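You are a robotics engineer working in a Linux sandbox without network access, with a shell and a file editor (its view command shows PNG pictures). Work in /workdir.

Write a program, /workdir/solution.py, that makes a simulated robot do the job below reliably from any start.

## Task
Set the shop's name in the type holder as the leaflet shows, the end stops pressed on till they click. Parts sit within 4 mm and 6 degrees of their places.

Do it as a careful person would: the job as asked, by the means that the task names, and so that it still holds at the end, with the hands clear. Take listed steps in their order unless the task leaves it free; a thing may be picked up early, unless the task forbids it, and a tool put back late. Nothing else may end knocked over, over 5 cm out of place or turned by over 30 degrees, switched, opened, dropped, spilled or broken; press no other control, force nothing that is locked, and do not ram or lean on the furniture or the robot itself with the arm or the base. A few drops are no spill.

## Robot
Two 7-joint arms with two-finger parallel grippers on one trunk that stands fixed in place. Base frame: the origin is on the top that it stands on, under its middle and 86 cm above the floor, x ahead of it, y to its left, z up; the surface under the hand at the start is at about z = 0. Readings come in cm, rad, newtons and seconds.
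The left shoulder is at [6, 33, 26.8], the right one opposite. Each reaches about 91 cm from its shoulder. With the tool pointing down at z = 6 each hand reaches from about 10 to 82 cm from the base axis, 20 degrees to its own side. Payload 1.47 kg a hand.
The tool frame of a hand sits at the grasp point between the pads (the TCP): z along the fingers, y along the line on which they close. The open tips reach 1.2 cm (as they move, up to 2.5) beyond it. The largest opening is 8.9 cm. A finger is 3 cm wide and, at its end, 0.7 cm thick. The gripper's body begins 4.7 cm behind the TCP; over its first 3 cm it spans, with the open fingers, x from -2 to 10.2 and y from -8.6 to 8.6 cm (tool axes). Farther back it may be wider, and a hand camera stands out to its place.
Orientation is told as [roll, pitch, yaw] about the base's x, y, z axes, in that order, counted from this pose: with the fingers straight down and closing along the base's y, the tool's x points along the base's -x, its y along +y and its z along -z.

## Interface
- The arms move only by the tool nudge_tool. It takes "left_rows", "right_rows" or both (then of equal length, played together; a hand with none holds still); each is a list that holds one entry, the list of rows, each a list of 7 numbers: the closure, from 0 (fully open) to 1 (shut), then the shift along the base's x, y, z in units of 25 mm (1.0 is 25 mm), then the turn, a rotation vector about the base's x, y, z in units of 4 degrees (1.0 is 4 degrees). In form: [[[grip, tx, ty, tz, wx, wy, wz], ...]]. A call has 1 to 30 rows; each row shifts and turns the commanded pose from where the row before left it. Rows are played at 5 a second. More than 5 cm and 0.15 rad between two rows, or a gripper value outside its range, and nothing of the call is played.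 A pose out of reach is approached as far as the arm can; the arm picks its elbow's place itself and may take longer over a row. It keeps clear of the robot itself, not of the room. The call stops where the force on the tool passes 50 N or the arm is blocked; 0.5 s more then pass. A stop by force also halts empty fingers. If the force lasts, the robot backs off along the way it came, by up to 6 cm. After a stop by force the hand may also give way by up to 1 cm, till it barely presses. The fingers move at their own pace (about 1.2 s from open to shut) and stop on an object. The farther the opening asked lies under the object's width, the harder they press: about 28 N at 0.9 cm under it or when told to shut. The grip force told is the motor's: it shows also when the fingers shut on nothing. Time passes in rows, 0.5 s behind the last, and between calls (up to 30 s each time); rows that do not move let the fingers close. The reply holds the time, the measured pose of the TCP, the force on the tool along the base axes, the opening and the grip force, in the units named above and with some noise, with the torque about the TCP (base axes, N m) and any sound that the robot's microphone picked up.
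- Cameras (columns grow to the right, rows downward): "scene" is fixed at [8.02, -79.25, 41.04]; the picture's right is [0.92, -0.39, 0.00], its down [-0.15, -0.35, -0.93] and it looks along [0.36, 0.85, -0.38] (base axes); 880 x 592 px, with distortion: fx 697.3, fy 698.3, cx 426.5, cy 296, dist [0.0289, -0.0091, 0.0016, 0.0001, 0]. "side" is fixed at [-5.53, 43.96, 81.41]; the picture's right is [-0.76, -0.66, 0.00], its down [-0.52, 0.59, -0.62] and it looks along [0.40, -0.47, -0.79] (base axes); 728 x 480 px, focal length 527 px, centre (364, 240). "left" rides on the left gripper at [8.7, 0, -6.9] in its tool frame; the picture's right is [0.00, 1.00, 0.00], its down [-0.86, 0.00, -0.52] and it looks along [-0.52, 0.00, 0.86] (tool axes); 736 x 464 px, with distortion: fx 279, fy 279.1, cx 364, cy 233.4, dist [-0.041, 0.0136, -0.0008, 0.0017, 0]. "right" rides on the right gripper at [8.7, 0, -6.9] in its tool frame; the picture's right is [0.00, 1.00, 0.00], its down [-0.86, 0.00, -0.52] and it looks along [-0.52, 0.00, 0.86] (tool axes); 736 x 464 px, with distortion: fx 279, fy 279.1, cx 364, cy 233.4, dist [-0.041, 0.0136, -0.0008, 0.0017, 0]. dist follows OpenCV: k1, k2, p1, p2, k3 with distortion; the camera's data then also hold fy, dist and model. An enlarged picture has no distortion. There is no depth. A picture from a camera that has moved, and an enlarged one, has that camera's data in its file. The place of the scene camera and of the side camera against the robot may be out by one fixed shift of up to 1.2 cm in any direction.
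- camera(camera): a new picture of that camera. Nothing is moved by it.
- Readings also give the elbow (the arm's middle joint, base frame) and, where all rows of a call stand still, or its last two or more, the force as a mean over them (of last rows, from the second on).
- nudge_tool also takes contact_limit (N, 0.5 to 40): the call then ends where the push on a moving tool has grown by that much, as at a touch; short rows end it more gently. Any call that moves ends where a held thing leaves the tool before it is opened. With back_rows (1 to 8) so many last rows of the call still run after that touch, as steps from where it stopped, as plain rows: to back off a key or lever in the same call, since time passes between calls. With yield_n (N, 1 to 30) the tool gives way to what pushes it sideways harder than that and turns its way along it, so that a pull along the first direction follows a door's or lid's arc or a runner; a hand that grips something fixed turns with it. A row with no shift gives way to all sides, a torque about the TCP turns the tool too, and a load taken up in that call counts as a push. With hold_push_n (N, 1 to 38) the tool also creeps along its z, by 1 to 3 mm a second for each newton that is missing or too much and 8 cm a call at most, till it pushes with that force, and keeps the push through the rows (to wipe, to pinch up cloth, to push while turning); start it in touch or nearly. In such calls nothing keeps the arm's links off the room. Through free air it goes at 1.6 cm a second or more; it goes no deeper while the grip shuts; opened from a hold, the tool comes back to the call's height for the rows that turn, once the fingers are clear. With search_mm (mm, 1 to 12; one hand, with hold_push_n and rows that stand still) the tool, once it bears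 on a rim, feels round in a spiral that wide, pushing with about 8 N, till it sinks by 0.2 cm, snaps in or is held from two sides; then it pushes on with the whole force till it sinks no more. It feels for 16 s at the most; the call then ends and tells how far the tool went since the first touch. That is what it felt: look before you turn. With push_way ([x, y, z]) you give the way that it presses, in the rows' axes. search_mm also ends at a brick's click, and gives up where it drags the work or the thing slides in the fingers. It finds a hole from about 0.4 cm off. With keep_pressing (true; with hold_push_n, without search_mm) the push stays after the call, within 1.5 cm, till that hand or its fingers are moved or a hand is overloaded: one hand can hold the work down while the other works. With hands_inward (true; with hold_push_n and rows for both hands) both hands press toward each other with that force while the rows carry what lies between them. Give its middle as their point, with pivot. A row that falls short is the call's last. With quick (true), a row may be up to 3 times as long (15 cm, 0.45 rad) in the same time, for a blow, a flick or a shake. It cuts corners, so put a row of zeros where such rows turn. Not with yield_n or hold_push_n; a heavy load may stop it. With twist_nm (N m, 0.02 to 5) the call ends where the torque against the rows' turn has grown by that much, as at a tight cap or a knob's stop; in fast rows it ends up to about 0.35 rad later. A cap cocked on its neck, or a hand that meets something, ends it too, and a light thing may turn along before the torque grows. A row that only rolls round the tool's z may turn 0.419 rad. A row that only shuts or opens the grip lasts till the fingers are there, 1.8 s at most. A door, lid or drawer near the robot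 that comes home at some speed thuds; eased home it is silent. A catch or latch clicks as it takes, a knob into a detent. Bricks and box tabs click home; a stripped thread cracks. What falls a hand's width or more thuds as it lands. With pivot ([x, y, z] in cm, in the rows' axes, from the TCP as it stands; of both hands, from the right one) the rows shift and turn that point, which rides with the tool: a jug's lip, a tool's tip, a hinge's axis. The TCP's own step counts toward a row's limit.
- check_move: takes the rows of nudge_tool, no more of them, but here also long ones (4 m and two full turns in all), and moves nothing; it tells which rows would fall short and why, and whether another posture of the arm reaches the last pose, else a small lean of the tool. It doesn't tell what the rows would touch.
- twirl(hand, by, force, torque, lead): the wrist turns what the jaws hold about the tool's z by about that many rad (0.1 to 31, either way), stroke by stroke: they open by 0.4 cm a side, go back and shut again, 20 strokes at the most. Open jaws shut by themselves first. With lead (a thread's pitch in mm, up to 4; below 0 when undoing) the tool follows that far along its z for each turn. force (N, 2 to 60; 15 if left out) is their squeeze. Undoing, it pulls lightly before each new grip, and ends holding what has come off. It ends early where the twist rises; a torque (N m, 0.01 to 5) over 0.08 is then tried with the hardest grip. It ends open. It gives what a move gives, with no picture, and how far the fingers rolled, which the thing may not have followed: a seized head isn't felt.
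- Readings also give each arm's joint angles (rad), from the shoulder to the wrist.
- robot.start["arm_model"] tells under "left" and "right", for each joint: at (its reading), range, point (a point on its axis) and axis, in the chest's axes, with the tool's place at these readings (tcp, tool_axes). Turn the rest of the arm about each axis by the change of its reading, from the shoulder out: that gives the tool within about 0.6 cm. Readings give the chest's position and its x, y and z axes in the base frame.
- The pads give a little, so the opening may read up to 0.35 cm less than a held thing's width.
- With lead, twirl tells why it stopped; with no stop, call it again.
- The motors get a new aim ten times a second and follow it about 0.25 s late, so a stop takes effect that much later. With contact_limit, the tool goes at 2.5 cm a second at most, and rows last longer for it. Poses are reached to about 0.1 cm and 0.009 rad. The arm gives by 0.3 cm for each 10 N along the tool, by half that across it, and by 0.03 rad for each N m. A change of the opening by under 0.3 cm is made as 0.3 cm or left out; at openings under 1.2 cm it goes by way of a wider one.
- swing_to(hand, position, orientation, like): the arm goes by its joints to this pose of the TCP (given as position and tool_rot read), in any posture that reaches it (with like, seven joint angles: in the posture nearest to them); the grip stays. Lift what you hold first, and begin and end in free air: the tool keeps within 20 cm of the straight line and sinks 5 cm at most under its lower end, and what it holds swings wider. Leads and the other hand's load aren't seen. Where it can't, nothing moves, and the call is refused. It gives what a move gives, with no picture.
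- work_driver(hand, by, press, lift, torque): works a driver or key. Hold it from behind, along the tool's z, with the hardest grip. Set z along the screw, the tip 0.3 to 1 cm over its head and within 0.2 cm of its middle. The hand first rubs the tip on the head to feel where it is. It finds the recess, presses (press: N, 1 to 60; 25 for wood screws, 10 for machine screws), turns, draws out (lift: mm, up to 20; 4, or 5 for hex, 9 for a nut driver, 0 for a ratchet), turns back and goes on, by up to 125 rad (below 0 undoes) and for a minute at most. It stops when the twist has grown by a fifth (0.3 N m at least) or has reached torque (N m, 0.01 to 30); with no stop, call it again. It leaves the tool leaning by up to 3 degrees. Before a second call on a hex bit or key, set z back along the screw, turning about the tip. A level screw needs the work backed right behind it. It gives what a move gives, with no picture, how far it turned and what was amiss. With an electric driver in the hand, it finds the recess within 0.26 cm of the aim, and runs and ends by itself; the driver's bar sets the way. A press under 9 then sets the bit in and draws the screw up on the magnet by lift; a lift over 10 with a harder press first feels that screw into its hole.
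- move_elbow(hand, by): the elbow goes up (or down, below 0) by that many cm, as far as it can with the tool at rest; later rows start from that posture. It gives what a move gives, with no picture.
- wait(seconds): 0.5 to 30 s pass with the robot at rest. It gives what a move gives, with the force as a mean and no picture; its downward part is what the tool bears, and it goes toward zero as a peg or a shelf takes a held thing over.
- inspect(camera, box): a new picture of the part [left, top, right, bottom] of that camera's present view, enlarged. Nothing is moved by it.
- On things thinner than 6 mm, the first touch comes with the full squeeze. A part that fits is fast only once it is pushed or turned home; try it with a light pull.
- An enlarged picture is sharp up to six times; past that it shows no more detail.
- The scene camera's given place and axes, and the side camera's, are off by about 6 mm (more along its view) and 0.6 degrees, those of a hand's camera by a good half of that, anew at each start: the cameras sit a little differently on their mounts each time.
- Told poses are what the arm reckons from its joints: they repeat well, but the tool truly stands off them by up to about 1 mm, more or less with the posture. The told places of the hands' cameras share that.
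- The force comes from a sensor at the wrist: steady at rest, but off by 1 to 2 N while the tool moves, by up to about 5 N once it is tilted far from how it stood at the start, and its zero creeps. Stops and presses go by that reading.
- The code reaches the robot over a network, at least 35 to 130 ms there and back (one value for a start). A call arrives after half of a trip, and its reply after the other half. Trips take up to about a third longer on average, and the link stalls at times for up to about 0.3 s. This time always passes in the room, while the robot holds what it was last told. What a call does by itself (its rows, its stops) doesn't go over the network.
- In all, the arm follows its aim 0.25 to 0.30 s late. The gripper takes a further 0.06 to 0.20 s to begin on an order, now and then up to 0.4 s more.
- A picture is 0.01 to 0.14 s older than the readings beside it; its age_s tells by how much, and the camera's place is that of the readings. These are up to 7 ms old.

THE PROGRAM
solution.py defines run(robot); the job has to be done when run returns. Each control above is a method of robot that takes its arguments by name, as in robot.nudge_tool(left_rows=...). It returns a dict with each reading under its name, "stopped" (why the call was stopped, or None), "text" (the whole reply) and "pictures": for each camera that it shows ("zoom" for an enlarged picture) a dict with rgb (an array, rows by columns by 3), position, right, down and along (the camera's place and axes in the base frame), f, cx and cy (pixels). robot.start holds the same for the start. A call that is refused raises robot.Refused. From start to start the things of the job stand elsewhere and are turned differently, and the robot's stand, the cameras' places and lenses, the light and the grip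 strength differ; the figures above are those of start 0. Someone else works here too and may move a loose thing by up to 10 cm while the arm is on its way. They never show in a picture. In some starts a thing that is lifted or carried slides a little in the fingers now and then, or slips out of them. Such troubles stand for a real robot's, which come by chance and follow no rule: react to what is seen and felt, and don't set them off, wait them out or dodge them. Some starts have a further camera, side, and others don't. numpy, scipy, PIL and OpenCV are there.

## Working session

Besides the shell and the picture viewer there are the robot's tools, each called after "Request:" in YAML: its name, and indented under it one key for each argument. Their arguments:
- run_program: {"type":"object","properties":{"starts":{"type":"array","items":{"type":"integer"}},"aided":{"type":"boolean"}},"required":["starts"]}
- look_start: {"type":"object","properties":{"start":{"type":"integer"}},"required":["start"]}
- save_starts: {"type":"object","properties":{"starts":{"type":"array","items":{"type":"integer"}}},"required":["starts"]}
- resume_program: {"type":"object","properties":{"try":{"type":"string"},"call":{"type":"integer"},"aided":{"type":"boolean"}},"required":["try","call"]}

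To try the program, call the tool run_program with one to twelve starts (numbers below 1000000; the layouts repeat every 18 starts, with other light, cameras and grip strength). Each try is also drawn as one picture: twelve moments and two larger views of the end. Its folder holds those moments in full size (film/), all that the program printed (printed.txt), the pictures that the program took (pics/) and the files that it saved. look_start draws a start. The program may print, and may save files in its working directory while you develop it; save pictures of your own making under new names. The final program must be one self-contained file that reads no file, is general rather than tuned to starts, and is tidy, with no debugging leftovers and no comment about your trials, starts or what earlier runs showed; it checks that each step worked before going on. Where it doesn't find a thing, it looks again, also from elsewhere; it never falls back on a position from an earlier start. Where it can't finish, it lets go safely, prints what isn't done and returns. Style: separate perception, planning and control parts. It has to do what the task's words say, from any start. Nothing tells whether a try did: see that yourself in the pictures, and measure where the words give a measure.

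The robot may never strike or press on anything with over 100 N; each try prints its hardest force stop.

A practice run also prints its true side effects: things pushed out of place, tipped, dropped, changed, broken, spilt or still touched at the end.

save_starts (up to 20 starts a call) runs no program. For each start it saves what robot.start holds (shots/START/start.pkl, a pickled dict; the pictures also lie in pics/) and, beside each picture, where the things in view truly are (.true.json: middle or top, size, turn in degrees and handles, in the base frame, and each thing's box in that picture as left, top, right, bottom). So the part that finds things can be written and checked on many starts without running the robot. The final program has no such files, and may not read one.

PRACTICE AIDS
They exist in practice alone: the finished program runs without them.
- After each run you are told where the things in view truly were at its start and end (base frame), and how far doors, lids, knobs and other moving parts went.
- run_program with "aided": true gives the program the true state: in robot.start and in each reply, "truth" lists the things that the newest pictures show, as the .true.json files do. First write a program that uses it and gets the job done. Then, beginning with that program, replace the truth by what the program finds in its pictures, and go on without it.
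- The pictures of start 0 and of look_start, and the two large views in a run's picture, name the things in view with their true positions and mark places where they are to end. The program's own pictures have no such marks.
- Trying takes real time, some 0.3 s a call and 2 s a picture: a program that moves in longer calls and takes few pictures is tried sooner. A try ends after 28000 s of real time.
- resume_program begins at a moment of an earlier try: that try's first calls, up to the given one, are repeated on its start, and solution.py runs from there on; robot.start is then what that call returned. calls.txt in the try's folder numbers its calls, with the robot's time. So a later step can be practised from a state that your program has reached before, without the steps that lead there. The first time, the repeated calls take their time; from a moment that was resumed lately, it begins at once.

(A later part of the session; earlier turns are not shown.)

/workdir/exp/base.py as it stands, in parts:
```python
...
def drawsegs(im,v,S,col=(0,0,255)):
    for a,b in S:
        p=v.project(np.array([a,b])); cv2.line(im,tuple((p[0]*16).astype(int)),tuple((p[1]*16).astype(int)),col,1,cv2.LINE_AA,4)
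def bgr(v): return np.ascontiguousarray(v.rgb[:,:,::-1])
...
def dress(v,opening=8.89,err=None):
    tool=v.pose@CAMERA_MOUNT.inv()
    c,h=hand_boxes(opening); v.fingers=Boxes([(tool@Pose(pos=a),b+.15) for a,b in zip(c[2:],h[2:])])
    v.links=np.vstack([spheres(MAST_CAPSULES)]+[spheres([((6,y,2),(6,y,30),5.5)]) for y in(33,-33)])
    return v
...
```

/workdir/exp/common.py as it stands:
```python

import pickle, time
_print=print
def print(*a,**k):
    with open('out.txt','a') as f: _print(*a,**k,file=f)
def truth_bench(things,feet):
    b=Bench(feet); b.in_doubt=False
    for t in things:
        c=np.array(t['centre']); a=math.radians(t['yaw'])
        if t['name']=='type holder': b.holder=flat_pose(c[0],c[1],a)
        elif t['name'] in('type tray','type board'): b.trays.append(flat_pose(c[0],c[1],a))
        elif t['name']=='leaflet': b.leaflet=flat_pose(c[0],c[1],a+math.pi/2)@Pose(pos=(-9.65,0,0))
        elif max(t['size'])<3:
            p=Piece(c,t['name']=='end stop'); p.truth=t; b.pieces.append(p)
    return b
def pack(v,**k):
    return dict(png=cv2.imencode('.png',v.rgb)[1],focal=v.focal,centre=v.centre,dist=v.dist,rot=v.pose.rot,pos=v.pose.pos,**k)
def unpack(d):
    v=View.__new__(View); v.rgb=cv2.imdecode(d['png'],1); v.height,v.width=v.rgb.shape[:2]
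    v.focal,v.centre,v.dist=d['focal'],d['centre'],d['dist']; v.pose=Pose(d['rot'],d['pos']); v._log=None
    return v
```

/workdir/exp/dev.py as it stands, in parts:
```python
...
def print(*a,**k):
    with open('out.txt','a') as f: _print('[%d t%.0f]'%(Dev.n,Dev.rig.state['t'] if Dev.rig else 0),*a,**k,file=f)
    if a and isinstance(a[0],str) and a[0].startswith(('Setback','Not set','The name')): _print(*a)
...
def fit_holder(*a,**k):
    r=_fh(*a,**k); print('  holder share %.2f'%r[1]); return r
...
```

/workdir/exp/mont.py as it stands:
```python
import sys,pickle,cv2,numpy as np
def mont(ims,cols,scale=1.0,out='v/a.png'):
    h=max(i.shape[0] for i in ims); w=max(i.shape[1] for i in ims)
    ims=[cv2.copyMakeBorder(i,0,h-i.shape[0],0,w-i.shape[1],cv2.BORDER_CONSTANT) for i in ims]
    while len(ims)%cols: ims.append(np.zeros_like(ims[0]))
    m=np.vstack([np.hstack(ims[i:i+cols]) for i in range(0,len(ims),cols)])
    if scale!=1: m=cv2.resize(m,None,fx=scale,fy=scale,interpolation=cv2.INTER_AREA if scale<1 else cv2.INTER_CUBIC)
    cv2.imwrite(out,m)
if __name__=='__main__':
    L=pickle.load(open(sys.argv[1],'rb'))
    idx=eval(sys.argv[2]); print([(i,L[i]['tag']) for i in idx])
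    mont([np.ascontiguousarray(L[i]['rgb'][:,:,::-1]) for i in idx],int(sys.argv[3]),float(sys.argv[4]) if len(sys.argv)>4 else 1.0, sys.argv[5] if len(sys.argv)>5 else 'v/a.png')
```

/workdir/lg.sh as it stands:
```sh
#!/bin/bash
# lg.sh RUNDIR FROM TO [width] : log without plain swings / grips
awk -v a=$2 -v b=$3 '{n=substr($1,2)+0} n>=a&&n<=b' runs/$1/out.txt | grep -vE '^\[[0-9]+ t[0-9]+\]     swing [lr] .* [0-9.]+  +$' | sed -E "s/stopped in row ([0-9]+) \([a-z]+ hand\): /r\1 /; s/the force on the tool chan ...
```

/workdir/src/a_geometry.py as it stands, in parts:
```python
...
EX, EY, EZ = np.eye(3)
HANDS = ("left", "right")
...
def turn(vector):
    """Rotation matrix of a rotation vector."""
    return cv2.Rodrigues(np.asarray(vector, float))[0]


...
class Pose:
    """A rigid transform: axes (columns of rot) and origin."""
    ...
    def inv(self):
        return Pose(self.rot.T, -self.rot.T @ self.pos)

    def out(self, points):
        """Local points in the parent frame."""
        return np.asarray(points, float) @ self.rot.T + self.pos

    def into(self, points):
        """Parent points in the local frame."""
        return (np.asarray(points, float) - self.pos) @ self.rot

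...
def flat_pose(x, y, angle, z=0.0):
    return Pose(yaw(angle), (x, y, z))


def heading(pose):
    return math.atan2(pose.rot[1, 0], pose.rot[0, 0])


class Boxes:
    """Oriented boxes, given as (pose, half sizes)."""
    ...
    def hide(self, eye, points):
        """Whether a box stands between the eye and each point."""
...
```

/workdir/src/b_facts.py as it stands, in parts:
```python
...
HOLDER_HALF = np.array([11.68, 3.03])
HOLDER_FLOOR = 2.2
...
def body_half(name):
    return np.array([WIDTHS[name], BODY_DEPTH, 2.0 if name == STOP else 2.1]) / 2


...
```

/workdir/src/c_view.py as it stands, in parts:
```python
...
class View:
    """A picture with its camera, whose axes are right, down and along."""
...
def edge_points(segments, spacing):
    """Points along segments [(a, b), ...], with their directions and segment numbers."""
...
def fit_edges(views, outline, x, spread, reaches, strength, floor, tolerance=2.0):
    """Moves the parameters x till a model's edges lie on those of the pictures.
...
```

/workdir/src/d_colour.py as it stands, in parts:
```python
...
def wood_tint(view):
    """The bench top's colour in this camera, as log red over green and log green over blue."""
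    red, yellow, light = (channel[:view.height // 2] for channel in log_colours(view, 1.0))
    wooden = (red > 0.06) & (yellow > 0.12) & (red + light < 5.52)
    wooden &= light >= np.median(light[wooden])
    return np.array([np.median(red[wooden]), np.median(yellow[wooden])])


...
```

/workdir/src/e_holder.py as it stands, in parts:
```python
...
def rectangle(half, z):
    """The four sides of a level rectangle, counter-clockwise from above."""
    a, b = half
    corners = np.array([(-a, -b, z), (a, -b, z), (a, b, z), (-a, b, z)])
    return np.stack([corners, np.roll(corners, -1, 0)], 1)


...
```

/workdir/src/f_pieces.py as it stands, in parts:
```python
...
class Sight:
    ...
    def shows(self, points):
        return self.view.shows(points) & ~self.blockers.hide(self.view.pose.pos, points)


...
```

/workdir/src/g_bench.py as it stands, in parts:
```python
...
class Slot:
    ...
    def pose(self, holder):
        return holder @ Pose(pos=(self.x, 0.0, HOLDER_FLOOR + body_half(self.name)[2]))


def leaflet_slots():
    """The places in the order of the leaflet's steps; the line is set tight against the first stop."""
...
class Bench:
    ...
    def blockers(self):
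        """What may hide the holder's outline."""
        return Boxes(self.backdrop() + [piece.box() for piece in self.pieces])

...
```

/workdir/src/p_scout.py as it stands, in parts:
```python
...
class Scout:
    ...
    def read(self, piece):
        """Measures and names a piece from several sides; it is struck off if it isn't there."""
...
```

```bash
cd /workdir && cat exp/base.py; ls runs/021_start8/pics | head -20; ls runs/021_start8/pics | wc -l; cat runs/021_start8/pics/$(ls runs/021_start8/pics | grep zoom.json | head -1); ./lg.sh 021_start8 128 215 200; head -12 runs/021_start8/calls.txt
```

```text
import pickle,sys,glob,time,json
for f in sorted(glob.glob('/workdir/src/[a-y]_*.py')): exec(compile(open(f).read(),f,'exec'))
sys.path.insert(0,'/workdir/exp')
from mont import mont
np.set_printoptions(precision=3,suppress=True,linewidth=170)
def toolpose(st,h): return Pose(Rotation.from_euler('xyz',st[h+'_tool_rot']).as_matrix()@TOOL_DOWN,st[h+'_position'])
def drawsegs(im,v,S,col=(0,0,255)):
    for a,b in S:
        p=v.project(np.array([a,b])); cv2.line(im,tuple((p[0]*16).astype(int)),tuple((p[1]*16).astype(int)),col,1,cv2.LINE_AA,4)
def bgr(v): return np.ascontiguousarray(v.rgb[:,:,::-1])
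_src=open('/workdir/exp/common.py').read().replace("def print(*a,**k):","def _p2(*a,**k):")
exec(_src)
def data(s):
    return pickle.load(open(sorted(glob.glob(f'/workdir/runs/*_start{s}/data.pkl'))[-1],'rb'))
def views_of(s):
    D=data(s); st=pickle.load(open(f'/workdir/shots/{s}/start.pkl','rb'))
    W={h:wood_tint(View(st['pictures'][h])) for h in HANDS}
    for d in D['log']:
        d['v']=unpack(d); d['v'].wood=W[d['hand']]; del d['png']; dress(d['v'])
    D['start']=st; D['s']=s; D['W']=W
    return D
def maskim(v):
    c=Colours(v,1.2); im=bgr(v).copy(); o=im.copy()
    o[c.felt]=(0,160,0); o[c.grey]=(255,200,0); o[c.black]=(255,0,255); o[c.brass]=(0,0,255)
    return cv2.addWeighted(im,.5,o,.5,0)

def dress(v,opening=8.89,err=None):
    tool=v.pose@CAMERA_MOUNT.inv()
    c,h=hand_boxes(opening); v.fingers=Boxes([(tool@Pose(pos=a),b+.15) for a,b in zip(c[2:],h[2:])])
    v.links=np.vstack([spheres(MAST_CAPSULES)]+[spheres([((6,y,2),(6,y,30),5.5)]) for y in(33,-33)])
    return v
def truth_of(D):
    th=list(D['truth'])
    for d in D['log']:
        if d['tag'].startswith('over') and d.get('truth'): th+=d['truth']
    for f in glob.glob('/workdir/shots/%d/pics/*.true.json'%D['s']): th+=json.load(open(f))['things']
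    return list({(t['name'],tuple(t['centre'])):t for t in th}.values())
def drawbox(im,v,pose,half,col=(0,0,255)):
    S=[(pose.out(a*half),pose.out(b*half)) for a in CORNERS for b in CORNERS if np.abs(a-b).sum()==2 and tuple(a)<tuple(b)]
    drawsegs(im,v,S,col); return im
def piece_sets(s):
    D=views_of(s); T=truth_bench(truth_of(D),[]); out=[]
    for k in sorted({d['k'] for d in D['log'] if d['tag']=='piece'}):
        ds=[d for d in D['log'] if d['tag']=='piece' and d['k']==k]; t=ds[0]['truth']
        me=min(T.pieces,key=lambda p:np.linalg.norm(p.pose.pos-t['centre']))
        for p in T.pieces: p.name=STOP
        out.append((t,[d['v'] for d in ds],Boxes(T.boxes(me)[1:])))
    return out
000_left.json
000_left.png
000_right.json
000_right.png
000_scene.json
000_scene.png
000_side.json
000_side.png
007_zoom.json
007_zoom.png
010_zoom.json
010_zoom.png
011_zoom.json
011_zoom.png
016_zoom.json
016_zoom.png
018_zoom.json
018_zoom.png
019_zoom.json
019_zoom.png
476
{"position": [31.79, 44.06, 22.11], "right": [-0.0016, 1.0, 0.002], "down": [0.9714, 0.0011, 0.2378], "along": [0.2378, 0.0023, -0.9714], "f": 1089.6, "cx": 368.9, "cy": -64.9, "age_s": 0.098}[132] reading 3 diamond share 0.98 margin 5.5 True [16.96 37.79 1.17] yaw -101.6 tilt 89.9 | diamond e [-0.14 0.01 0.07] yaw -101.0 tilt 90
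[132] READ True diamond True [16.96 37.79 1.06] yaw -101.6 tilt 90.0 | diamond e [-0.14 0.01 -0.04] yaw -101.0 tilt 90
[132] SURVEYED ['E', 'R', 'diamond', 'O', 'T', 'V', 'R', 'N', 'A', 'L', 'end stop', 'end stop', 'diamond'] 2 945
[132] MOVE end stop right [ 23.77 -30.46 2. ] up [0. 0. 1.] -> slot [14.26 -1.52 3.2 ] ax1 op3.3 cost 0.4 tilt 0/0 cpu 15
[133] nudge r [ 32.96 -52.03 23.98] F [ 0. 0.2 -0.5] op 3.31 0.2 
[137] refit end stop True share [1.] moved [ 0.08 -0.03 0.01] [-0.34 -0.35 0.54] [ 23.85 -30.49 2.01] yaw -49.3 tilt 0.5 | end stop err [-0.05 0.01 0.01] yaw -50.0 tilt 0
[138] nudge r {cl: 6} [ 23.75 -30.51 7.5 ] F [-0.3 -0.3 -0.3] op 3.31 0.0 
[139] nudge r {cl: 4} [ 23.87 -30.5 4.51] F [ 0. 0.1 -0.4] op 3.31 0.2 
[140] nudge r [ 23.85 -30.49 4.5 ] F [-0.4 0.1 -0.6] op 2.08 27.8 
[141] nudge r [ 23.84 -30.52 10.03] F [ 0.3 0.3 -1.1] op 2.08 28.0 
[141] swing refused [ 1.35 -0.39 -0.47 2.74 1.28 -0.03 -0.16] [ 1.31 -0.49 -0.87 2.76 2.59 -0.79 -1.37]
[142] swing refused [ 1.35 -0.39 -0.47 2.74 1.28 -0.03 -0.16] [ 1.32 -0.43 -0.67 2.75 1.94 -0.41 -0.77]
[146] refit held end stop True share [1. 1.] moved [ 0. -0. -0.09] [ 0. -0.03 -0. ] [14.2 -1.55 8.64] yaw 16.9 tilt 0.1 | end stop err [-0.1 -0.05 -0.16] yaw 17.0 tilt 0
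[147] holder share 0.00
[147] Setback: the type holder isn't where it was seen.
[149] nudge r {cl: 6} [38.02 -6. 5.1 ] F [-0.4 0. -1. ] op 2.08 27.9 
[150] nudge r {cl: 3} [38.03 -5.99 3.47] F [-0.1 0. -0.2] op 2.08 27.9 r17 TOUCH
[151] nudge r [38.03 -5.99 3.46] F [-0.1 0. -0.7] op 3.67 0.0 
[152] nudge r [38.04 -6.03 9.03] F [-0.2 0.2 -0.6] op 3.67 0.1 
[153] nudge r [38.04 -6.04 9. ] F [-0.2 0.2 -0.7] op 8.88 0.1 
[161] reading 4 end stop share 0.98 margin 26.5 True [37.93 -5.97 0.99] yaw -13.3 tilt 0.6 | end stop err [-0.07 -0.07 -0.01] yaw -13.0 tilt 0
[161] READ True end stop True [37.93 -5.97 1. ] yaw -13.3 tilt 0.0 | end stop err [-0.07 -0.07 0. ] yaw -13.0 tilt 0
[161] SURVEY {}
[184] holder share 0.94
[184] label votes -0.62
[184] HOLDER (array([22.38, 0.97, 0. ]), -163.079929943895)
[189] READ False None False [17.68 35.51 1.1 ] yaw 0.0 tilt 0.0 | diamond e [ 0.68 -2.29 0.1 ] yaw -101.0 tilt 90
[189] SURVEYED ['E', 'R', 'diamond', 'O', 'T', 'V', 'R', 'N', 'A', 'L', 'end stop', 'end stop', 'diamond'] 2 968
[189] MOVE end stop right [37.93 -5.97 1. ] up [ 0. -0. 1.] -> slot [14.3 -1.49 3.2 ] ax1 op3.3 cost 0.4 tilt 0/0 cpu 20
[190] nudge r [ 32.98 -52. 23.97] F [ 0. 0.5 -0.4] op 3.36 0.0 
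[193] refit end stop True share [0.95] moved [0.04 0. 0. ] [-0.2 -0.8 -0.3] [37.97 -5.97 1. ] yaw -13.6 tilt 0.8 | end stop err [-0.03 -0.07 0. ] yaw -13.0 tilt 0
[194] nudge r {cl: 6} [37.9 -6.03 6.46] F [ 0.1 0. -0.5] op 3.31 0.1 
[195] nudge r {cl: 4} [37.96 -6. 3.51] F [ 0. 0.4 -0.8] op 3.31 0.0 
[196] nudge r [37.95 -6. 3.51] F [-0.4 0.5 -0.4] op 2.08 27.6 
[197] nudge r [37.97 -6.07 9.03] F [ 0.1 0. -0.8] op 2.08 28.1 
[199] refit held end stop True share [1. 1.] moved [ 0. -0. -0.1] [ 0. -0.02 -0. ] [14.34 -1.56 8.62] yaw 17.0 tilt 0.2 | end stop err [-0.06 -0.06 -0.08] yaw 17.0 tilt 0
[200] holder share 0.00
[200] holder here False [0. 0. 0.] 0.00
[200] drop 0.0
[201] nudge r {cl: 6} [14.38 -1.5 8.6 ] F [ 0.2 0.3 -0.8] op 2.08 27.9 
[201] piece in holder [8.39 0.04 2.8 ]
[202] nudge r {cl: 3} [14.38 -1.47 6.83] F [ 0.2 0.5 -0.3] op 2.08 28.0 r15 the force on the tool passed its limit at 50 N (the readings are from after the stop)
[202] piece in holder [8.38 0.01 1.03]
[203] nudge r {push: 9, s: 3} [14.32 -1.87 5.86] F [ 0.2 -0.1 0.9] op 2.08 28.7 r6 it sank and bears again, or is held from two sides
[203] piece in holder [8.53 0.37 0.06]
[204] nudge r {push: 16} [14.35 -1.87 5.75] F [-1.7 -7.5 17.1] op 2.08 28.2 snap 
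[205] nudge r [14.35 -1.87 5.74] F [ 0.1 0.2 -0.4] op 2.71 0.1 
[206] nudge r [14.29 -1.88 10.73] F [ 0.4 0.1 -0.7] op 2.71 0.1 
[207] shows end stop True 0.00 | end stop err [-0.1 0.31 0. ] yaw 17.0 tilt 0
[207] MOVE end stop left [33.48 31.72 1. ] up [1. 0. 0.] -> stage [40. 30. 1.25] ax1 op3.3 cost 2.2 tilt 45/28 cpu 20
[208] nudge l [33.01 52. 23.99] F [ 0.3 0.1 -0.3] op 3.29 0.2 
[212] refit end stop no hull
[213] nudge l [34.77 30.95 8.73] F [0.4 0.2 0.1] op 8.88 0.0 
1 6.6 s swing_to
2 13.2 s swing_to
3 15.3 s swing_to
4 18.1 s nudge_tool
5 18.3 s inspect
6 20.1 s nudge_tool
7 20.2 s inspect
8 20.4 s inspect
9 22.6 s swing_to
10 24.8 s swing_to
11 26.7 s nudge_tool
12 26.8 s inspect
```

```bash
cd /workdir && ./lg.sh 021_start8 14 40 200; grep -n "inspect\|camera" runs/021_start8/calls.txt | head -24 | tr '\n' ';'; ls runs/021_start8/pics | grep json | sed -n 5,30p | tr '\n' ' '; python3 - <<'P'
import json,glob
for f in glob.glob('/workdir/shots/8/pics/*.true.json'):
    for t in json.load(open(f))['things']:
        if 'holder' in t['name']: print(t)
P
cat exp/mont.py
```

```text
[15] calib share 0.98 [0.22 0.06 0.18] [ 0.22 0.89 -7.28]
[15] CALIB right [0.22 0.06 0.18] [ 0.22 0.89 -7.28]
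[15] SURVEY {}
[38] holder share 0.98
[38] label votes -0.59
[38] HOLDER (array([22.34, 0.94, 0. ]), -163.04594992892424)
5:5 18.3 s inspect;7:7 20.2 s inspect;8:8 20.4 s inspect;12:12 26.8 s inspect;14:14 28.9 s inspect;15:15 29.1 s inspect;18:18 34.5 s camera;20:20 36.9 s camera;22:22 39.1 s camera;24:24 41.9 s camera;27:27 50.8 s camera;29:29 53.2 s camera;31:31 55.4 s camera;33:33 58.2 s camera;36:36 68.0 s inspect;38:38 72.2 s inspect;42:42 79.3 s inspect;44:44 82.3 s inspect;46:46 84.4 s inspect;48:48 86.4 s inspect;50:50 89.3 s inspect;52:52 95.2 s inspect;54:54 98.9 s inspect;56:56 101.7 s inspect;007_zoom.json 010_zoom.json 011_zoom.json 016_zoom.json 018_zoom.json 019_zoom.json 023_left.json 026_left.json 028_left.json 031_left.json 035_right.json 037_right.json 040_right.json 042_right.json 046_zoom.json 049_zoom.json 054_zoom.json 056_zoom.json 059_zoom.json 061_zoom.json 063_zoom.json 067_zoom.json 069_zoom.json 072_zoom.json 074_zoom.json 077_zoom.json {'name': 'type holder', 'centre': [22.5, 0.7, 1.7], 'size': [23.6, 6.2, 3.3], 'yaw': -163.0, 'tilt': 0, 'foot_top_z': [0.0, 3.3], 'box': [261, 248, 412, 298]}
{'name': 'type holder', 'centre': [22.5, 0.7, 1.7], 'size': [23.6, 6.2, 3.3], 'yaw': -163.0, 'tilt': 0, 'foot_top_z': [0.0, 3.3], 'box': [450, 328, 638, 368]}
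{'name': 'type holder', 'centre': [22.5, 0.7, 1.7], 'size': [23.6, 6.2, 3.3], 'yaw': -163.0, 'tilt': 0, 'foot_top_z': [0.0, 3.3], 'box': [453, -4, 477, 4]}
{'name': 'type holder', 'centre': [22.5, 0.7, 1.7], 'size': [23.6, 6.2, 3.3], 'yaw': -163.0, 'tilt': 0, 'foot_top_z': [0.0, 3.3], 'box': [40, -3, 192, 153]}
import sys,pickle,cv2,numpy as np
def mont(ims,cols,scale=1.0,out='v/a.png'):
    h=max(i.shape[0] for i in ims); w=max(i.shape[1] for i in ims)
    ims=[cv2.copyMakeBorder(i,0,h-i.shape[0],0,w-i.shape[1],cv2.BORDER_CONSTANT) for i in ims]
    while len(ims)%cols: ims.append(np.zeros_like(ims[0]))
    m=np.vstack([np.hstack(ims[i:i+cols]) for i in range(0,len(ims),cols)])
    if scale!=1: m=cv2.resize(m,None,fx=scale,fy=scale,interpolation=cv2.INTER_AREA if scale<1 else cv2.INTER_CUBIC)
    cv2.imwrite(out,m)
if __name__=='__main__':
    L=pickle.load(open(sys.argv[1],'rb'))
    idx=eval(sys.argv[2]); print([(i,L[i]['tag']) for i in idx])
    mont([np.ascontiguousarray(L[i]['rgb'][:,:,::-1]) for i in idx],int(sys.argv[3]),float(sys.argv[4]) if len(sys.argv)>4 else 1.0, sys.argv[5] if len(sys.argv)>5 else 'v/a.png')
```

```bash
cd /workdir && cat > exp/runpics.py <<'P'
exec(open('/workdir/exp/base.py').read())
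import re,os
def run_views(run):
    """call number -> loader of the View; hand from the last move"""
    d='/workdir/runs/%s/'%run
    calls=[int(l.split()[0]) for l in open(d+'calls.txt') if l.split()[-1] in('inspect','camera')]
    files=sorted((f for f in os.listdir(d+'pics') if f.endswith('.json') and not f.startswith('000') and 'true' not in f),key=lambda f:int(f.split('_')[0]))
    assert len(files)==len(calls),(len(files),len(calls))
    L=open(d+'out.txt').read().split('\n'); hand={}; err={}; op={}
    for l in L:
        if m:=re.match(r'\[(\d+) t\d+\]\s+(swing|nudge) ([lr]) .* op (\S+)',l): hand[int(m[1])]={'l':'left','r':'right'}[m[3]]; op[int(m[1])]=float(m[4])
        if m:=re.search(r'CALIB (\w+) \[(.*)\] \[(.*)\]',l): err[m[1]]=Pose(turn(np.array(m[3].split(),float)/1000),np.array(m[2].split(),float))
    def pic(f):
        j=json.load(open(d+'pics/'+f)); j['rgb']=cv2.imread(d+'pics/'+f[:-4]+'png')[:,:,::-1]; return j
    W={h:wood_tint(View(pic('000_%s.json'%h))) for h in HANDS}
    F=dict(zip(calls,files))
    def get(n,raw=False):
        k=max(k for k in hand if k<n); h=hand[k]
        v=View(pic(F[n]),None,W[h]); dress(v,op[k]); v.told=v.pose
        if not raw: v.pose=v.pose@err[h]
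        v.hand=h; return v
    return get,L,err
def true_holder(s):
    for f in glob.glob('/workdir/shots/%d/pics/*.true.json'%(s%18)):
        for t in json.load(open(f))['things']:
            if 'holder' in t['name']: return flat_pose(*t['centre'][:2],math.radians(t['yaw']))
P
cat > exp/t_h8.py <<'P'
exec(open('/workdir/exp/runpics.py').read())
get,L,err=run_views('021_start8'); T=true_holder(8)
ims=[]
for n in (36,38,147,305):
    v=get(n); im=bgr(v)
    drawsegs(im,v,T.out(rectangle(HOLDER_HALF,2.15)),(0,255,0))
    drawsegs(im,v,flat_pose(22.34,.94,math.radians(-163.05)).out(rectangle(HOLDER_HALF,2.15)),(0,0,255))
    h,s=fit_holder([v],T,0.4); print(n,v.hand,v.pose.pos,T.into(h.pos),math.degrees(heading(h)),s)
    ims.append(im)
h,s=fit_holder([get(36),get(38)],T,0.4); print(T.into(h.pos),math.degrees(heading(h)),s)
mont(ims,2)
P
python3 exp/t_h8.py
```

```text
36 left [17.939 15.671 24.867] [ 0.076  0.    -0.16 ] -163.09277278868427 0.19672131147540983
38 left [ 26.81  -14.021  24.836] [ 0.092 -0.174 -0.117] -163.07143408805257 1.0
147 right [22.406  0.698 18.026] [ 0.   -0.   -0.09] -162.81570359534794 0.8633879781420765
305 left [21.754  0.963 18.213] [ 0.058 -0.266 -0.246] -163.1810771385299 0.9783783783783784
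[ 0.071 -0.28  -0.262] -163.04509898381093 0.9754098360655737
```

View /workdir/v/a.png

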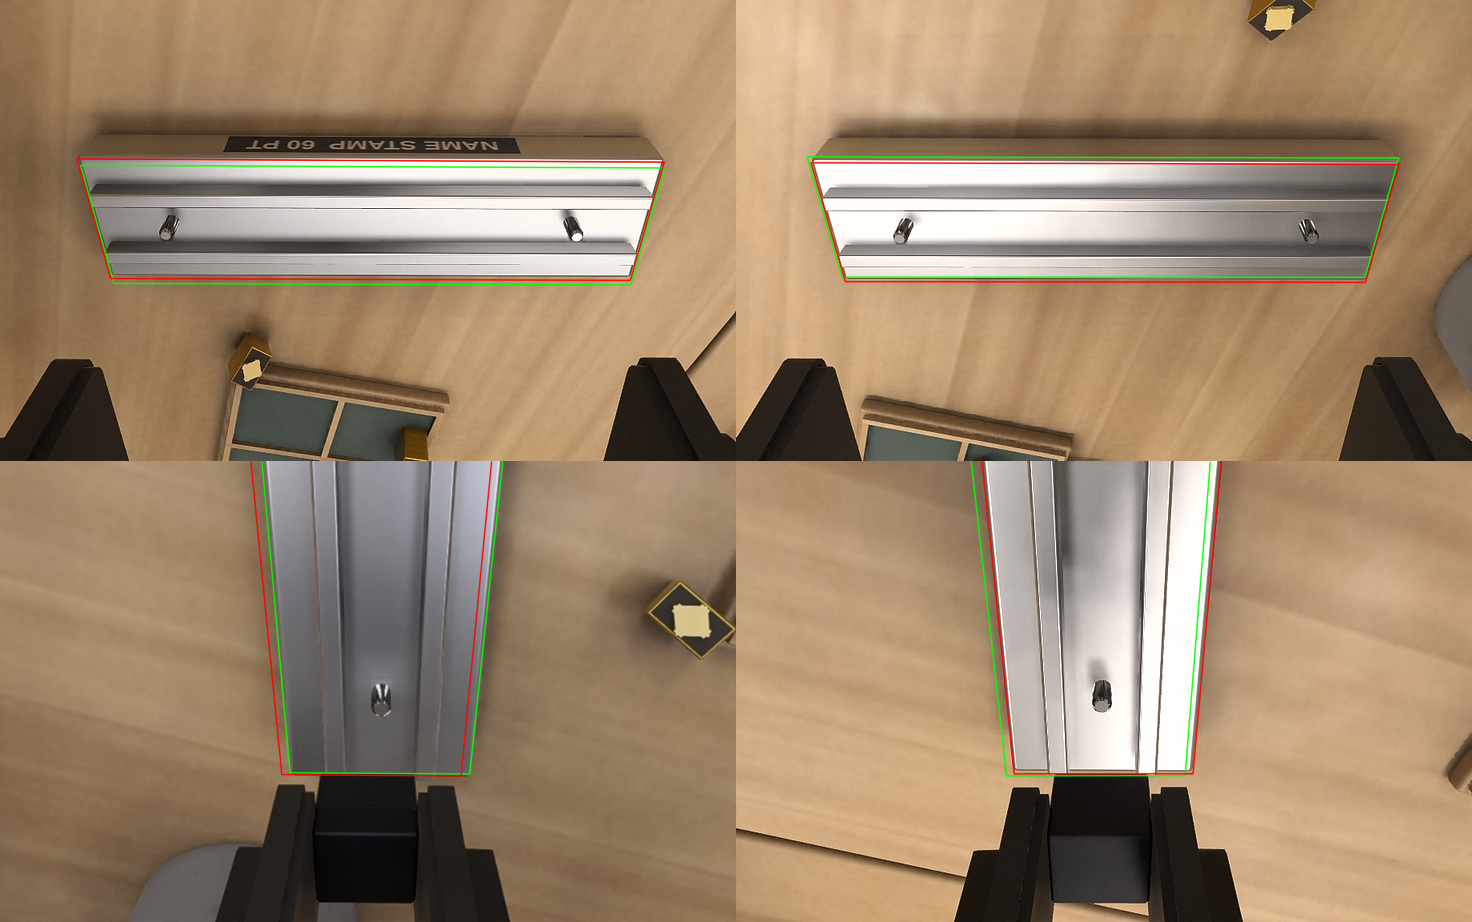

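```bash
cd /workdir && ./lg.sh 021_start8 298 312 200; ./lg.sh 021_start8 395 432 170; grep "refit held" runs/021_start8/out.txt | sed -E 's/share.*\] \[(.*)\] yaw.*\|/\1 |/' | cut -c1-140; grep "MOVE" runs/021_start8/out.txt | cut -c1-60
```

```text
[298] refit end stop True share [1.] moved [-0.03 -0.09 0.01] [-0.74 -0.1 -0.5 ] [39.91 26.37 1.01] yaw -89.9 tilt 0.7 | end stop err [-0.19 -0.03 0.01] yaw 90.0 tilt 0
[299] nudge l {cl: 6} [39.91 26.33 6.5 ] F [ 0.1 0.4 -0.4] op 3.36 0.1 
[300] nudge l {cl: 4} [39.93 26.37 3.48] F [ 0.2 0.3 -0.6] op 3.36 0.1 
[301] nudge l [39.93 26.35 3.46] F [ 0.1 0.7 -0.5] op 2.08 27.8 
[302] nudge l [39.85 26.35 9.01] F [ 0.2 0.6 -1.3] op 2.08 27.8 
[304] refit held end stop True share [1. 1.] moved [-0. 0. -0.12] [ 0.01 0.03 -0.01] [30.41 3.29 8.69] yaw -163.0 tilt 0.2 | end stop err [-0.19 -0.01 -0.11] yaw 17.0 tilt 1
[305] holder share 0.97
[305] holder here True [ 0.05 -0.02 0.25] -0.11
[305] drop 0.0
[306] nudge l {cl: 6} [30.36 3.39 8.31] F [ 0.4 0.5 -1.2] op 2.08 28.0 
[306] piece in holder [-8.43 -0.01 2.52]
[307] nudge l {cl: 3} [30.43 3.3 6.59] F [ 0.1 0.1 -1.2] op 2.08 28.3 r15 TOUCH
[307] piece in holder [-8.47 0.1 0.8 ]
[308] nudge l {push: 9, s: 3} [30.29 3.27 5.81] F [0.8 0.5 1.3] op 2.08 27.6 r6 it sank and bears again, or is held from two sides
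[308] piece in holder [-8.39 0.11 0.02]
[309] nudge l {push: 16} [30.35 3.22 5.78] F [-3.5 5.2 16.4] op 2.08 28.3 
[310] nudge l [30.32 3.23 5.82] F [ 0.4 0.3 -0.5] op 2.68 0.0 
[311] nudge l [30.28 3.24 10.78] F [ 0.3 0.4 -0.6] op 2.68 0.1 
[312] nudge l [30.28 3.25 10.75] F [ 0.3 0.3 -0.8] op 0.0 22.8 
[395] refit O True share [1.] moved [ 0.05 0.02 -0.02] [ 0.21 0.05 -0.56] [20.74 30.19 2.2 ] yaw 91.4 tilt 10.2 | o e [-0.04 0.19 -0. ] yaw -88.0 tilt 11
[396] nudge l {cl: 6} [21.79 30.78 7.79] F [ 0.3 0. -0.2] op 3.29 0.0 
[397] nudge l {cl: 4} [21.28 30.79 4.89] F [ 0.3 0.4 -0.3] op 3.29 0.1 
[398] nudge l [21.27 30.79 4.89] F [ 0.6 0.3 -0.3] op 2.11 27.9 
[399] nudge l [22.23 30.82 10.39] F [ 0.6 0.1 -1.5] op 2.11 28.1 
[401] refit held O True share [1. 1.] moved [ 0. -0.07 0.05] [-0.04 0.02 0.05] [17.4 -0.4 8.69] yaw 16.9 tilt 0.2 | o e [-0. 0.2 -0.01] yaw -162.0 tilt 1
[402] holder share 1.00
[402] holder here True [-0. -0.05 0.09] 0.12
[402] drop 0.0
[403] nudge l {cl: 6} [18.24 -0.47 8.7 ] F [ 0.5 0.3 -1. ] op 2.11 27.7 
[404] nudge l {cl: 3} [18.25 -0.47 6.53] F [ 0.6 0.2 -1. ] op 2.11 27.8 r19 TOUCH
[404] piece in holder [4.91 0.1 0.59]
[405] nudge l {push: 5, s: 2.5} [18.54 -0.3 5.95] F [-0.9 -2.3 2.7] op 2.08 28.5 ["left joints allow a turn about the tool's z of: [4.712, -1.222]", 'stops so far: 1, the
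[405] piece in holder [4.63 0.06 0.02]
[406] nudge l [18.61 -0.24 5.94] F [ 0.1 -4.2 0. ] op 2.08 28.1 
[407] nudge l {cl: 3} [18.62 -0.23 5.95] F [ 1.2 -2.1 1.8] op 2.08 28.4 r3 TOUCH
[407] piece in holder [4.53 0.02 0.02]
[408] nudge l {cl: 6} [18.09 -0.4 5.93] F [ 0.9 -3.1 1.1] op 2.08 27.8 r10 TOUCH
[408] piece in holder [ 5.08 0.04 -0. ]
[409] nudge l {cl: 6} [18.11 -0.42 5.92] F [ 1.4 -2.5 1.3] op 2.08 28.3 r6 TOUCH
[409] piece in holder [ 5.07 0.05 -0.01]
[410] nudge l [18.06 -0.22 5.72] F [ 0.4 0.3 -0.4] op 2.71 0.1 
[411] nudge l [18.03 -0.28 11.33] F [ 0.5 0.2 -0.6] op 2.71 0.1 
[412] shows O True 0.88 | o e [-0.17 0.18 -0.14] yaw -162.0 tilt 0
[412] MOVE R left [29.87 25.5 2.13] up [ 0.17 -0.05 0.98] -> slot [19.06 -0.04 3.25] ax1 op3.3 cost 1.4 tilt 3/8 cpu 47
[413] nudge l [18.03 -0.28 11.3 ] F [ 0.4 0.1 -0.3] op 3.31 0.2 
[415] refit R True share [0.94] moved [ 0.04 -0.06 0.02] [-0.24 0.27 -0.38] [29.91 25.44 2.14] yaw 20.3 tilt 9.9 | r e [-0.11 0.04 -0.06] yaw 21.0 tilt 9
[416] nudge l {cl: 6} [28.76 25.28 7.51] F [ 0.3 0. -0.6] op 3.31 0.1 
[417] nudge l {cl: 4} [28.79 25.11 4.54] F [ 0.4 0.1 -0.4] op 3.31 0.1 
[418] nudge l [28.77 25.13 4.53] F [ 0.1 0. -0.3] op 2.08 28.1 
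[419] nudge l [28.68 25.38 10.03] F [ 0.1 0.1 -1. ] op 2.08 28.1 
[421] refit held R True share [0.97 0.98] moved [-0. 0.05 0.12] [ 0.09 -0.01 -0.06] [18.94 -0.09 8.9 ] yaw -163.2 tilt 0.0 | r e [-0.26 0.11 -0. ] yaw -163.0 tilt 2
[422] holder share 1.00
[422] holder here True [-0. -0.05 0.25] -0.06
[422] drop 0.1
[423] nudge l {cl: 6} [20.05 0.17 8.24] F [ 0.3 0.1 -0.7] op 2.08 28.1 
[423] piece in holder [3.15 0.04 2.55]
[424] nudge l {cl: 3} [20.06 0.06 5.74] F [0.1 0.4 0.1] op 2.08 27.6 r21 TOUCH
[424] piece in holder [3.17 0.14 0.05]
[425] nudge l [20.03 0.13 5.83] F [ 0.2 0.1 -1. ] op 2.08 27.7 
[426] nudge l {cl: 3} [19.74 0.05 5.81] F [ 1.1 0.2 -0.9] op 2.08 27.9 r9 TOUCH
[426] piece in holder [3.48 0.07 0.12]
[427] nudge l [19.75 0.05 5.81] F [ 0.5 0.2 -0.3] op 2.71 0.1 
[428] nudge l [19.71 0.05 11.4 ] F [ 0.4 0. -0.3] op 2.71 0.0 
[429] shows R True 0.64 | r e [-0.12 0.11 -0.3 ] yaw -163.0 tilt 0
[429] MOVE R right [ 16.73 -25.98 0.85] up [-1. 0. -0.] -> stage [ 32. -42. 0.85] ax1 op3.3 cost 0.8 tilt 15/15 cpu 49
[430] nudge r [ 32.93 -51.93 23.95] F [ 0. 0. -0.8] op 3.29 0.1 
[146 t280]   refit held end stop True 14.2  -1.55  8.64 | truth end stop err [-0.1  -0.05 -0.16] yaw 17.0 tilt 0
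[199 t388]   refit held end stop True 14.34 -1.56  8.62 | truth end stop err [-0.06 -0.06 -0.08] yaw 17.0 tilt 0
[281 t562]   refit held end stop True 39.97 26.06  6.68 | truth end stop err [-0.13 -0.14 -0.12] yaw 91.0 tilt 17
[304 t604]   refit held end stop True 30.41  3.29  8.69 | truth end stop err [-0.19 -0.01 -0.11] yaw 17.0 tilt 1
[329 t665]   refit held diamond True 15.74 -1.04  8.77 | truth diamond type err [-0.06 -0.04 -0.03] yaw 17.0 tilt 1
[381 t771]   refit held diamond True 15.82 -1.    8.68 | truth diamond type err [-0.08 -0.1  -0.02] yaw 17.0 tilt 0
[401 t814]   refit held O True 17.4  -0.4   8.69 | truth letter o type err [-0.    0.2  -0.01] yaw -162.0 tilt 1
[421 t867]   refit held R True 18.94 -0.09  8.9  | truth letter r type err [-0.26  0.11 -0.  ] yaw -163.0 tilt 2
[447 t918]   refit held R True  31.97 -41.93   6.39 | truth letter r type err [-0.02  0.02  0.08] yaw -4.0 tilt 90
[469 t963]   refit held R True  31.96 -41.9    6.74 | truth letter r type err [-0.14 -0.03  0.04] yaw -90.0 tilt 17
[490 t1003]   refit held R True 20.73  0.48  8.82 | truth letter r type err [ 0.03 -0.02  0.02] yaw -163.0 tilt 1
[537 t1097]   refit held R True 20.62  0.39  8.77 | truth letter r type err [-0.08 -0.11 -0.03] yaw -163.0 tilt 1
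[555 t1132]   refit held A True 22.58  1.1   8.65 | truth letter a type err [ 0.08 -0.   -0.15] yaw -163.0 tilt 1
[577 t1179]   refit held V True 24.26  1.59  8.72 | truth letter v type err [-0.24  0.09 -0.18] yaw -163.0 tilt 0
[598 t1220]   refit held E True 39.95 14.01  6.53 | truth letter e type err [-0.27 -0.12 -0.17] yaw 61.0 tilt 17
[618 t1260]   refit held E True 25.98  2.19  8.84 | truth letter e type err [-0.32  0.09  0.04] yaw -163.0 tilt 1
[642 t1312]   refit held L True 27.39  2.46  8.68 | truth letter l type err [-0.11 -0.14 -0.12] yaw -163.0 tilt 0
[689 t1413]   refit held L True 27.34  2.48  8.76 | truth letter l type err [-0.06 -0.12 -0.04] yaw -163.0 tilt 0
[717 t1465]   refit held diamond True 27.97 49.97  6.57 | truth diamond type err [-0.02 -0.08 -0.03] yaw -120.0 tilt 90
[741 t1512]   refit held diamond True 28.08 49.97  6.76 | truth diamond type err [-0.04 -0.    0.06] yaw -149.0 tilt 17
[763 t1561]   refit held diamond True 28.64  2.89  8.78 | truth diamond type err [-0.06  0.09 -0.02] yaw -163.0 tilt 0
[132 t250] MOVE end stop right [ 23.77 -30.46   2.  ] up [0.
[189 t363] MOVE end stop right [37.93 -5.97  1.  ] up [ 0. -
[207 t407] MOVE end stop left [33.48 31.72  1.  ] up [1. 0. 
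[271 t541] MOVE end stop left [37.14 26.38  1.  ] up [ 1. -0
[295 t584] MOVE end stop left [39.94 26.46  1.  ] up [ 0. -0
[319 t638] MOVE diamond right [ 19.11 -10.05   1.35] up [ 0.
[371 t746] MOVE diamond right [38.02 -6.04  1.05] up [ 0. -0
[390 t789] MOVE O left [20.69 30.17  2.21] up [0.01 0.18 0.9
[412 t849] MOVE R left [29.87 25.5   2.13] up [ 0.17 -0.05  
[429 t881] MOVE R right [ 16.73 -25.98   0.85] up [-1.  0. -
[458 t940] MOVE R right [ 31.95 -41.94   0.85] up [-1. -0. -
[481 t985] MOVE R right [ 31.95 -41.54   1.05] up [-0. -0.  
[527 t1072] MOVE R right [37.89 -5.95  1.05] up [0. 0. 1.] -
[546 t1114] MOVE A right [ 25.55 -19.51   2.28] up [-0.16  0
[566 t1153] MOVE V left [24.18 20.77  2.13] up [-0.08 -0.08 
[585 t1194] MOVE E left [18.11 20.75  0.79] up [ 1.  0. -0.]
[609 t1240] MOVE E left [40.24 14.53  1.05] up [-0. -0.  1.]
[632 t1287] MOVE L right [ 29.21 -14.06   2.05] up [-0.  0. 
[679 t1389] MOVE L right [38.01 -5.97  1.05] up [-0. -0.  1.
[700 t1434] MOVE diamond left [16.96 37.79  1.06] up [-0.  1
[730 t1492] MOVE diamond left [27.91 50.07  1.06] up [-0.  1
[754 t1539] MOVE diamond left [28.1  49.78  1.05] up [-0.  0
```

```bash
cd /workdir && cat > exp/t_hf2_data.py <<'P'
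exec(open('/workdir/exp/runpics.py').read())
SL=leaflet_slots(); OUT=[]
for d in sorted(glob.glob('/workdir/runs/01[68]_*')+glob.glob('/workdir/runs/021_*')):
    run=d.split('/')[-1]
    try: get,L,err=run_views(run)
    except Exception as e: print(run,e); continue
    cur=None; R=[]; H=None
    for l in L:
        n=int(m[1]) if (m:=re.match(r'\[(\d+) ',l)) else 0
        if m:=re.search(r'HOLDER \(array\(\[(.*)\]\), (\S+)\)',l): p=np.array(m[1].split(','),float); H=flat_pose(p[0],p[1],math.radians(float(m[2])))
        if m:=re.search(r'MOVE (.+?) (left|right) .*-> (slot|stage) \[(.*?)\] .*tilt \d+/(\d+)',l):
            cur=dict(run=run,name=m[1],hand=m[2],P=[],s=0,H=H,target=np.array(m[4].split(),float),tilt=int(m[5]),call=None); R.append(cur); continue
        if not cur: continue
        if 'holder share' in l and cur['call'] is None: cur['call']=n
        if m:=re.search(r'refit held .*\] \[(.*?)\] yaw (\S+) tilt',l): cur['held']=flat_pose(*np.array(m[1].split(),float)[:2],math.radians(float(m[2])),float(m[1].split()[2]))
        if m:=re.search(r'piece in holder \[(.*)\]',l): cur['P'].append(np.array(m[1].split(),float))
        if 'search_mm' in l: cur['s']+=1
        if 'shows' in l or 'Setback' in l: cur=None
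    for c in R:
        if c['call'] is None or not c['P'] or c['P'][-1][2]>0.8: continue
        k=min(range(11),key=lambda k:abs(SL[k].x-c['H'].into(c['target'])[0])); c['k']=k
        v=get(c['call']); c['png']=cv2.imencode('.png',v.rgb)[1]; c['v']={a:b for a,b in v.__dict__.items() if a not in('rgb','_log')}
        OUT.append(c)
pickle.dump(OUT,open('/workdir/exp/hf.pkl','wb')); print(len(OUT))
P
python3 exp/t_hf2_data.py
cat > exp/t_hf2.py <<'P'
exec(open('/workdir/exp/runpics.py').read())
SL=leaflet_slots(); D=pickle.load(open('/workdir/exp/hf.pkl','rb'))
def fitv(views,guess,slack,blockers,zs,ws):
    points, ways, _ = edge_points(rectangle(HOLDER_HALF, HOLDER_FLOOR - 0.05), 0.12)
    placed = guess.out(points); outward=np.cross(ways,EZ)
    seen = [view.shows(placed) & ~blockers.hide(view.pose.pos, placed) for view in views]
    def outline(x, k):
        pose = views[k].pose.inv() @ flat_pose(*x[:4])
        return pose.out(points+outward*x[4]), ways @ pose.rot.T, seen[k]
    scale = max(view.scale(guess.pos) for view in views)
    reaches = [int(max(4, slack * scale * k)) for k in (1.0, 0.6, 0.3, 0.1)] + [4]
    x, share = fit_edges(views, outline, [*guess.pos[:2], heading(guess), 0.0,0.0], [slack, slack, slack / 6, zs,ws],
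                         reaches, lambda slopes, k: slopes[..., 2] - slopes[..., 0], 0.02)
    return flat_pose(*x[:4]), share, x[4], (seen[0]&(np.abs(ways[:,1])>.5)&(points[:,0]>0)).sum(),(seen[0]&(np.abs(ways[:,1])>.5)&(points[:,0]<0)).sum()
V={'old':(0.2,.03,1e-4),'wide':(.5,.03,1e-4),'z0':(.5,1e-4,1e-4),'z0w':(.5,1e-4,.05)}
rows=[]
for c in D:
    v=View.__new__(View); v.__dict__=dict(c['v']); v.rgb=cv2.imdecode(c['png'],1); v._log=None
    H=c['H']; B=Boxes([(s.pose(H),body_half(s.name)) for s in SL[:c['k']]]+[(c['held'],body_half(c['name'])+.1)])
    end=c['P'][-1]-(SL[c['k']].x,0,0); r=dict(run=c['run'],call=c['call'],hand=c['hand'],k=c['k'],end=end,s=c['s'],tilt=c['tilt'],cam=H.into(v.pose.pos))
    for name,a in V.items():
        h,share,w,n1,n2=fitv([v],H,*a[:1],B,*a[1:]); r[name]=np.r_[H.into(h.out((SL[c['k']].x,0,0)))-(SL[c['k']].x,0,0),share,w,n1,n2]
    rows.append(r)
pickle.dump(rows,open('/workdir/exp/hf_rows.pkl','wb'))
E=np.array([r['end'] for r in rows]); K=np.array([r['k'] for r in rows]); S=np.array([r['s'] for r in rows])
for name in V:
    A=np.array([r[name] for r in rows]); ok=A[:,3]>.5; m=ok&(K>=2)&(K<10)
    print(name,'ok',ok.sum(),len(ok),'mean',A[ok].mean(0),'std',A[ok].std(0))
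    print('   letters x: end %.3f end-off %.3f | y: end %.3f end-off %.3f'%(E[m,0].std(),(E-A[:,:3])[m,0].std(),E[m,1].std(),(E-A[:,:3])[m,1].std()), 'z end %.3f'%E[m&(K<9),2].std(),'corr z %.2f'%np.corrcoef(E[m&(K<9),2],A[m&(K<9),2])[0,1])
    m=ok&(K<2); print('   stops   x: end %.3f end-off %.3f | y: end %.3f end-off %.3f'%(E[m,0].std(),(E-A[:,:3])[m,0].std(),E[m,1].std(),(E-A[:,:3])[m,1].std()))
P
time python3 exp/t_hf2.py
```

```text
202Traceback (most recent call last):
  File "/workdir/exp/t_hf2.py", line 19, in <module>
    H=c['H']; B=Boxes([(s.pose(H),body_half(s.name)) for s in SL[:c['k']]]+[(c['held'],body_half(c['name'])+.1)])
                                                                             ~^^^^^^^^
KeyError: 'held'

real	0m0.449s
user	0m0.548s
sys	0m0.064s
```

```bash
cd /workdir && sed -i "s/(c\['held'\],body_half/(c.get('held') or SL[c['k']].pose(H).shifted(5.5*EZ),body_half/" exp/t_hf2.py && time python3 exp/t_hf2.py
```

```text
old ok 195 202 mean [-0.014 -0.009 -0.1    0.984 -0.     5.636  8.749] std [ 0.054  0.062  0.068  0.044  0.    15.804 16.65 ]
   letters x: end 0.124 end-off 0.119 | y: end 0.067 end-off 0.035 z end 0.097 corr z 0.15
   stops   x: end 0.105 end-off 0.105 | y: end 0.077 end-off 0.078
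wide ok 202 202 mean [-0.021 -0.002 -0.1    0.991 -0.     5.441  8.693] std [ 0.092  0.084  0.067  0.022  0.    15.562 16.682]
   letters x: end 0.122 end-off 0.139 | y: end 0.087 end-off 0.035 z end 0.096 corr z 0.16
   stops   x: end 0.105 end-off 0.090 | y: end 0.097 end-off 0.077
z0 ok 197 202 mean [-0.011 -0.003 -0.     0.934 -0.     5.325  8.914] std [ 0.076  0.085  0.     0.104  0.    15.416 16.834]
   letters x: end 0.122 end-off 0.129 | y: end 0.088 end-off 0.037 z end 0.097 corr z 0.13
   stops   x: end 0.106 end-off 0.087 | y: end 0.097 end-off 0.078
z0w ok 202 202 mean [-0.013 -0.002 -0.     0.991 -0.024  5.441  8.693] std [ 0.084  0.083  0.     0.02   0.016 15.562 16.682]
   letters x: end 0.122 end-off 0.132 | y: end 0.087 end-off 0.035 z end 0.096 corr z 0.17
   stops   x: end 0.105 end-off 0.096 | y: end 0.097 end-off 0.077
real	0m10.176s
user	0m9.732s
sys	0m0.612s
```

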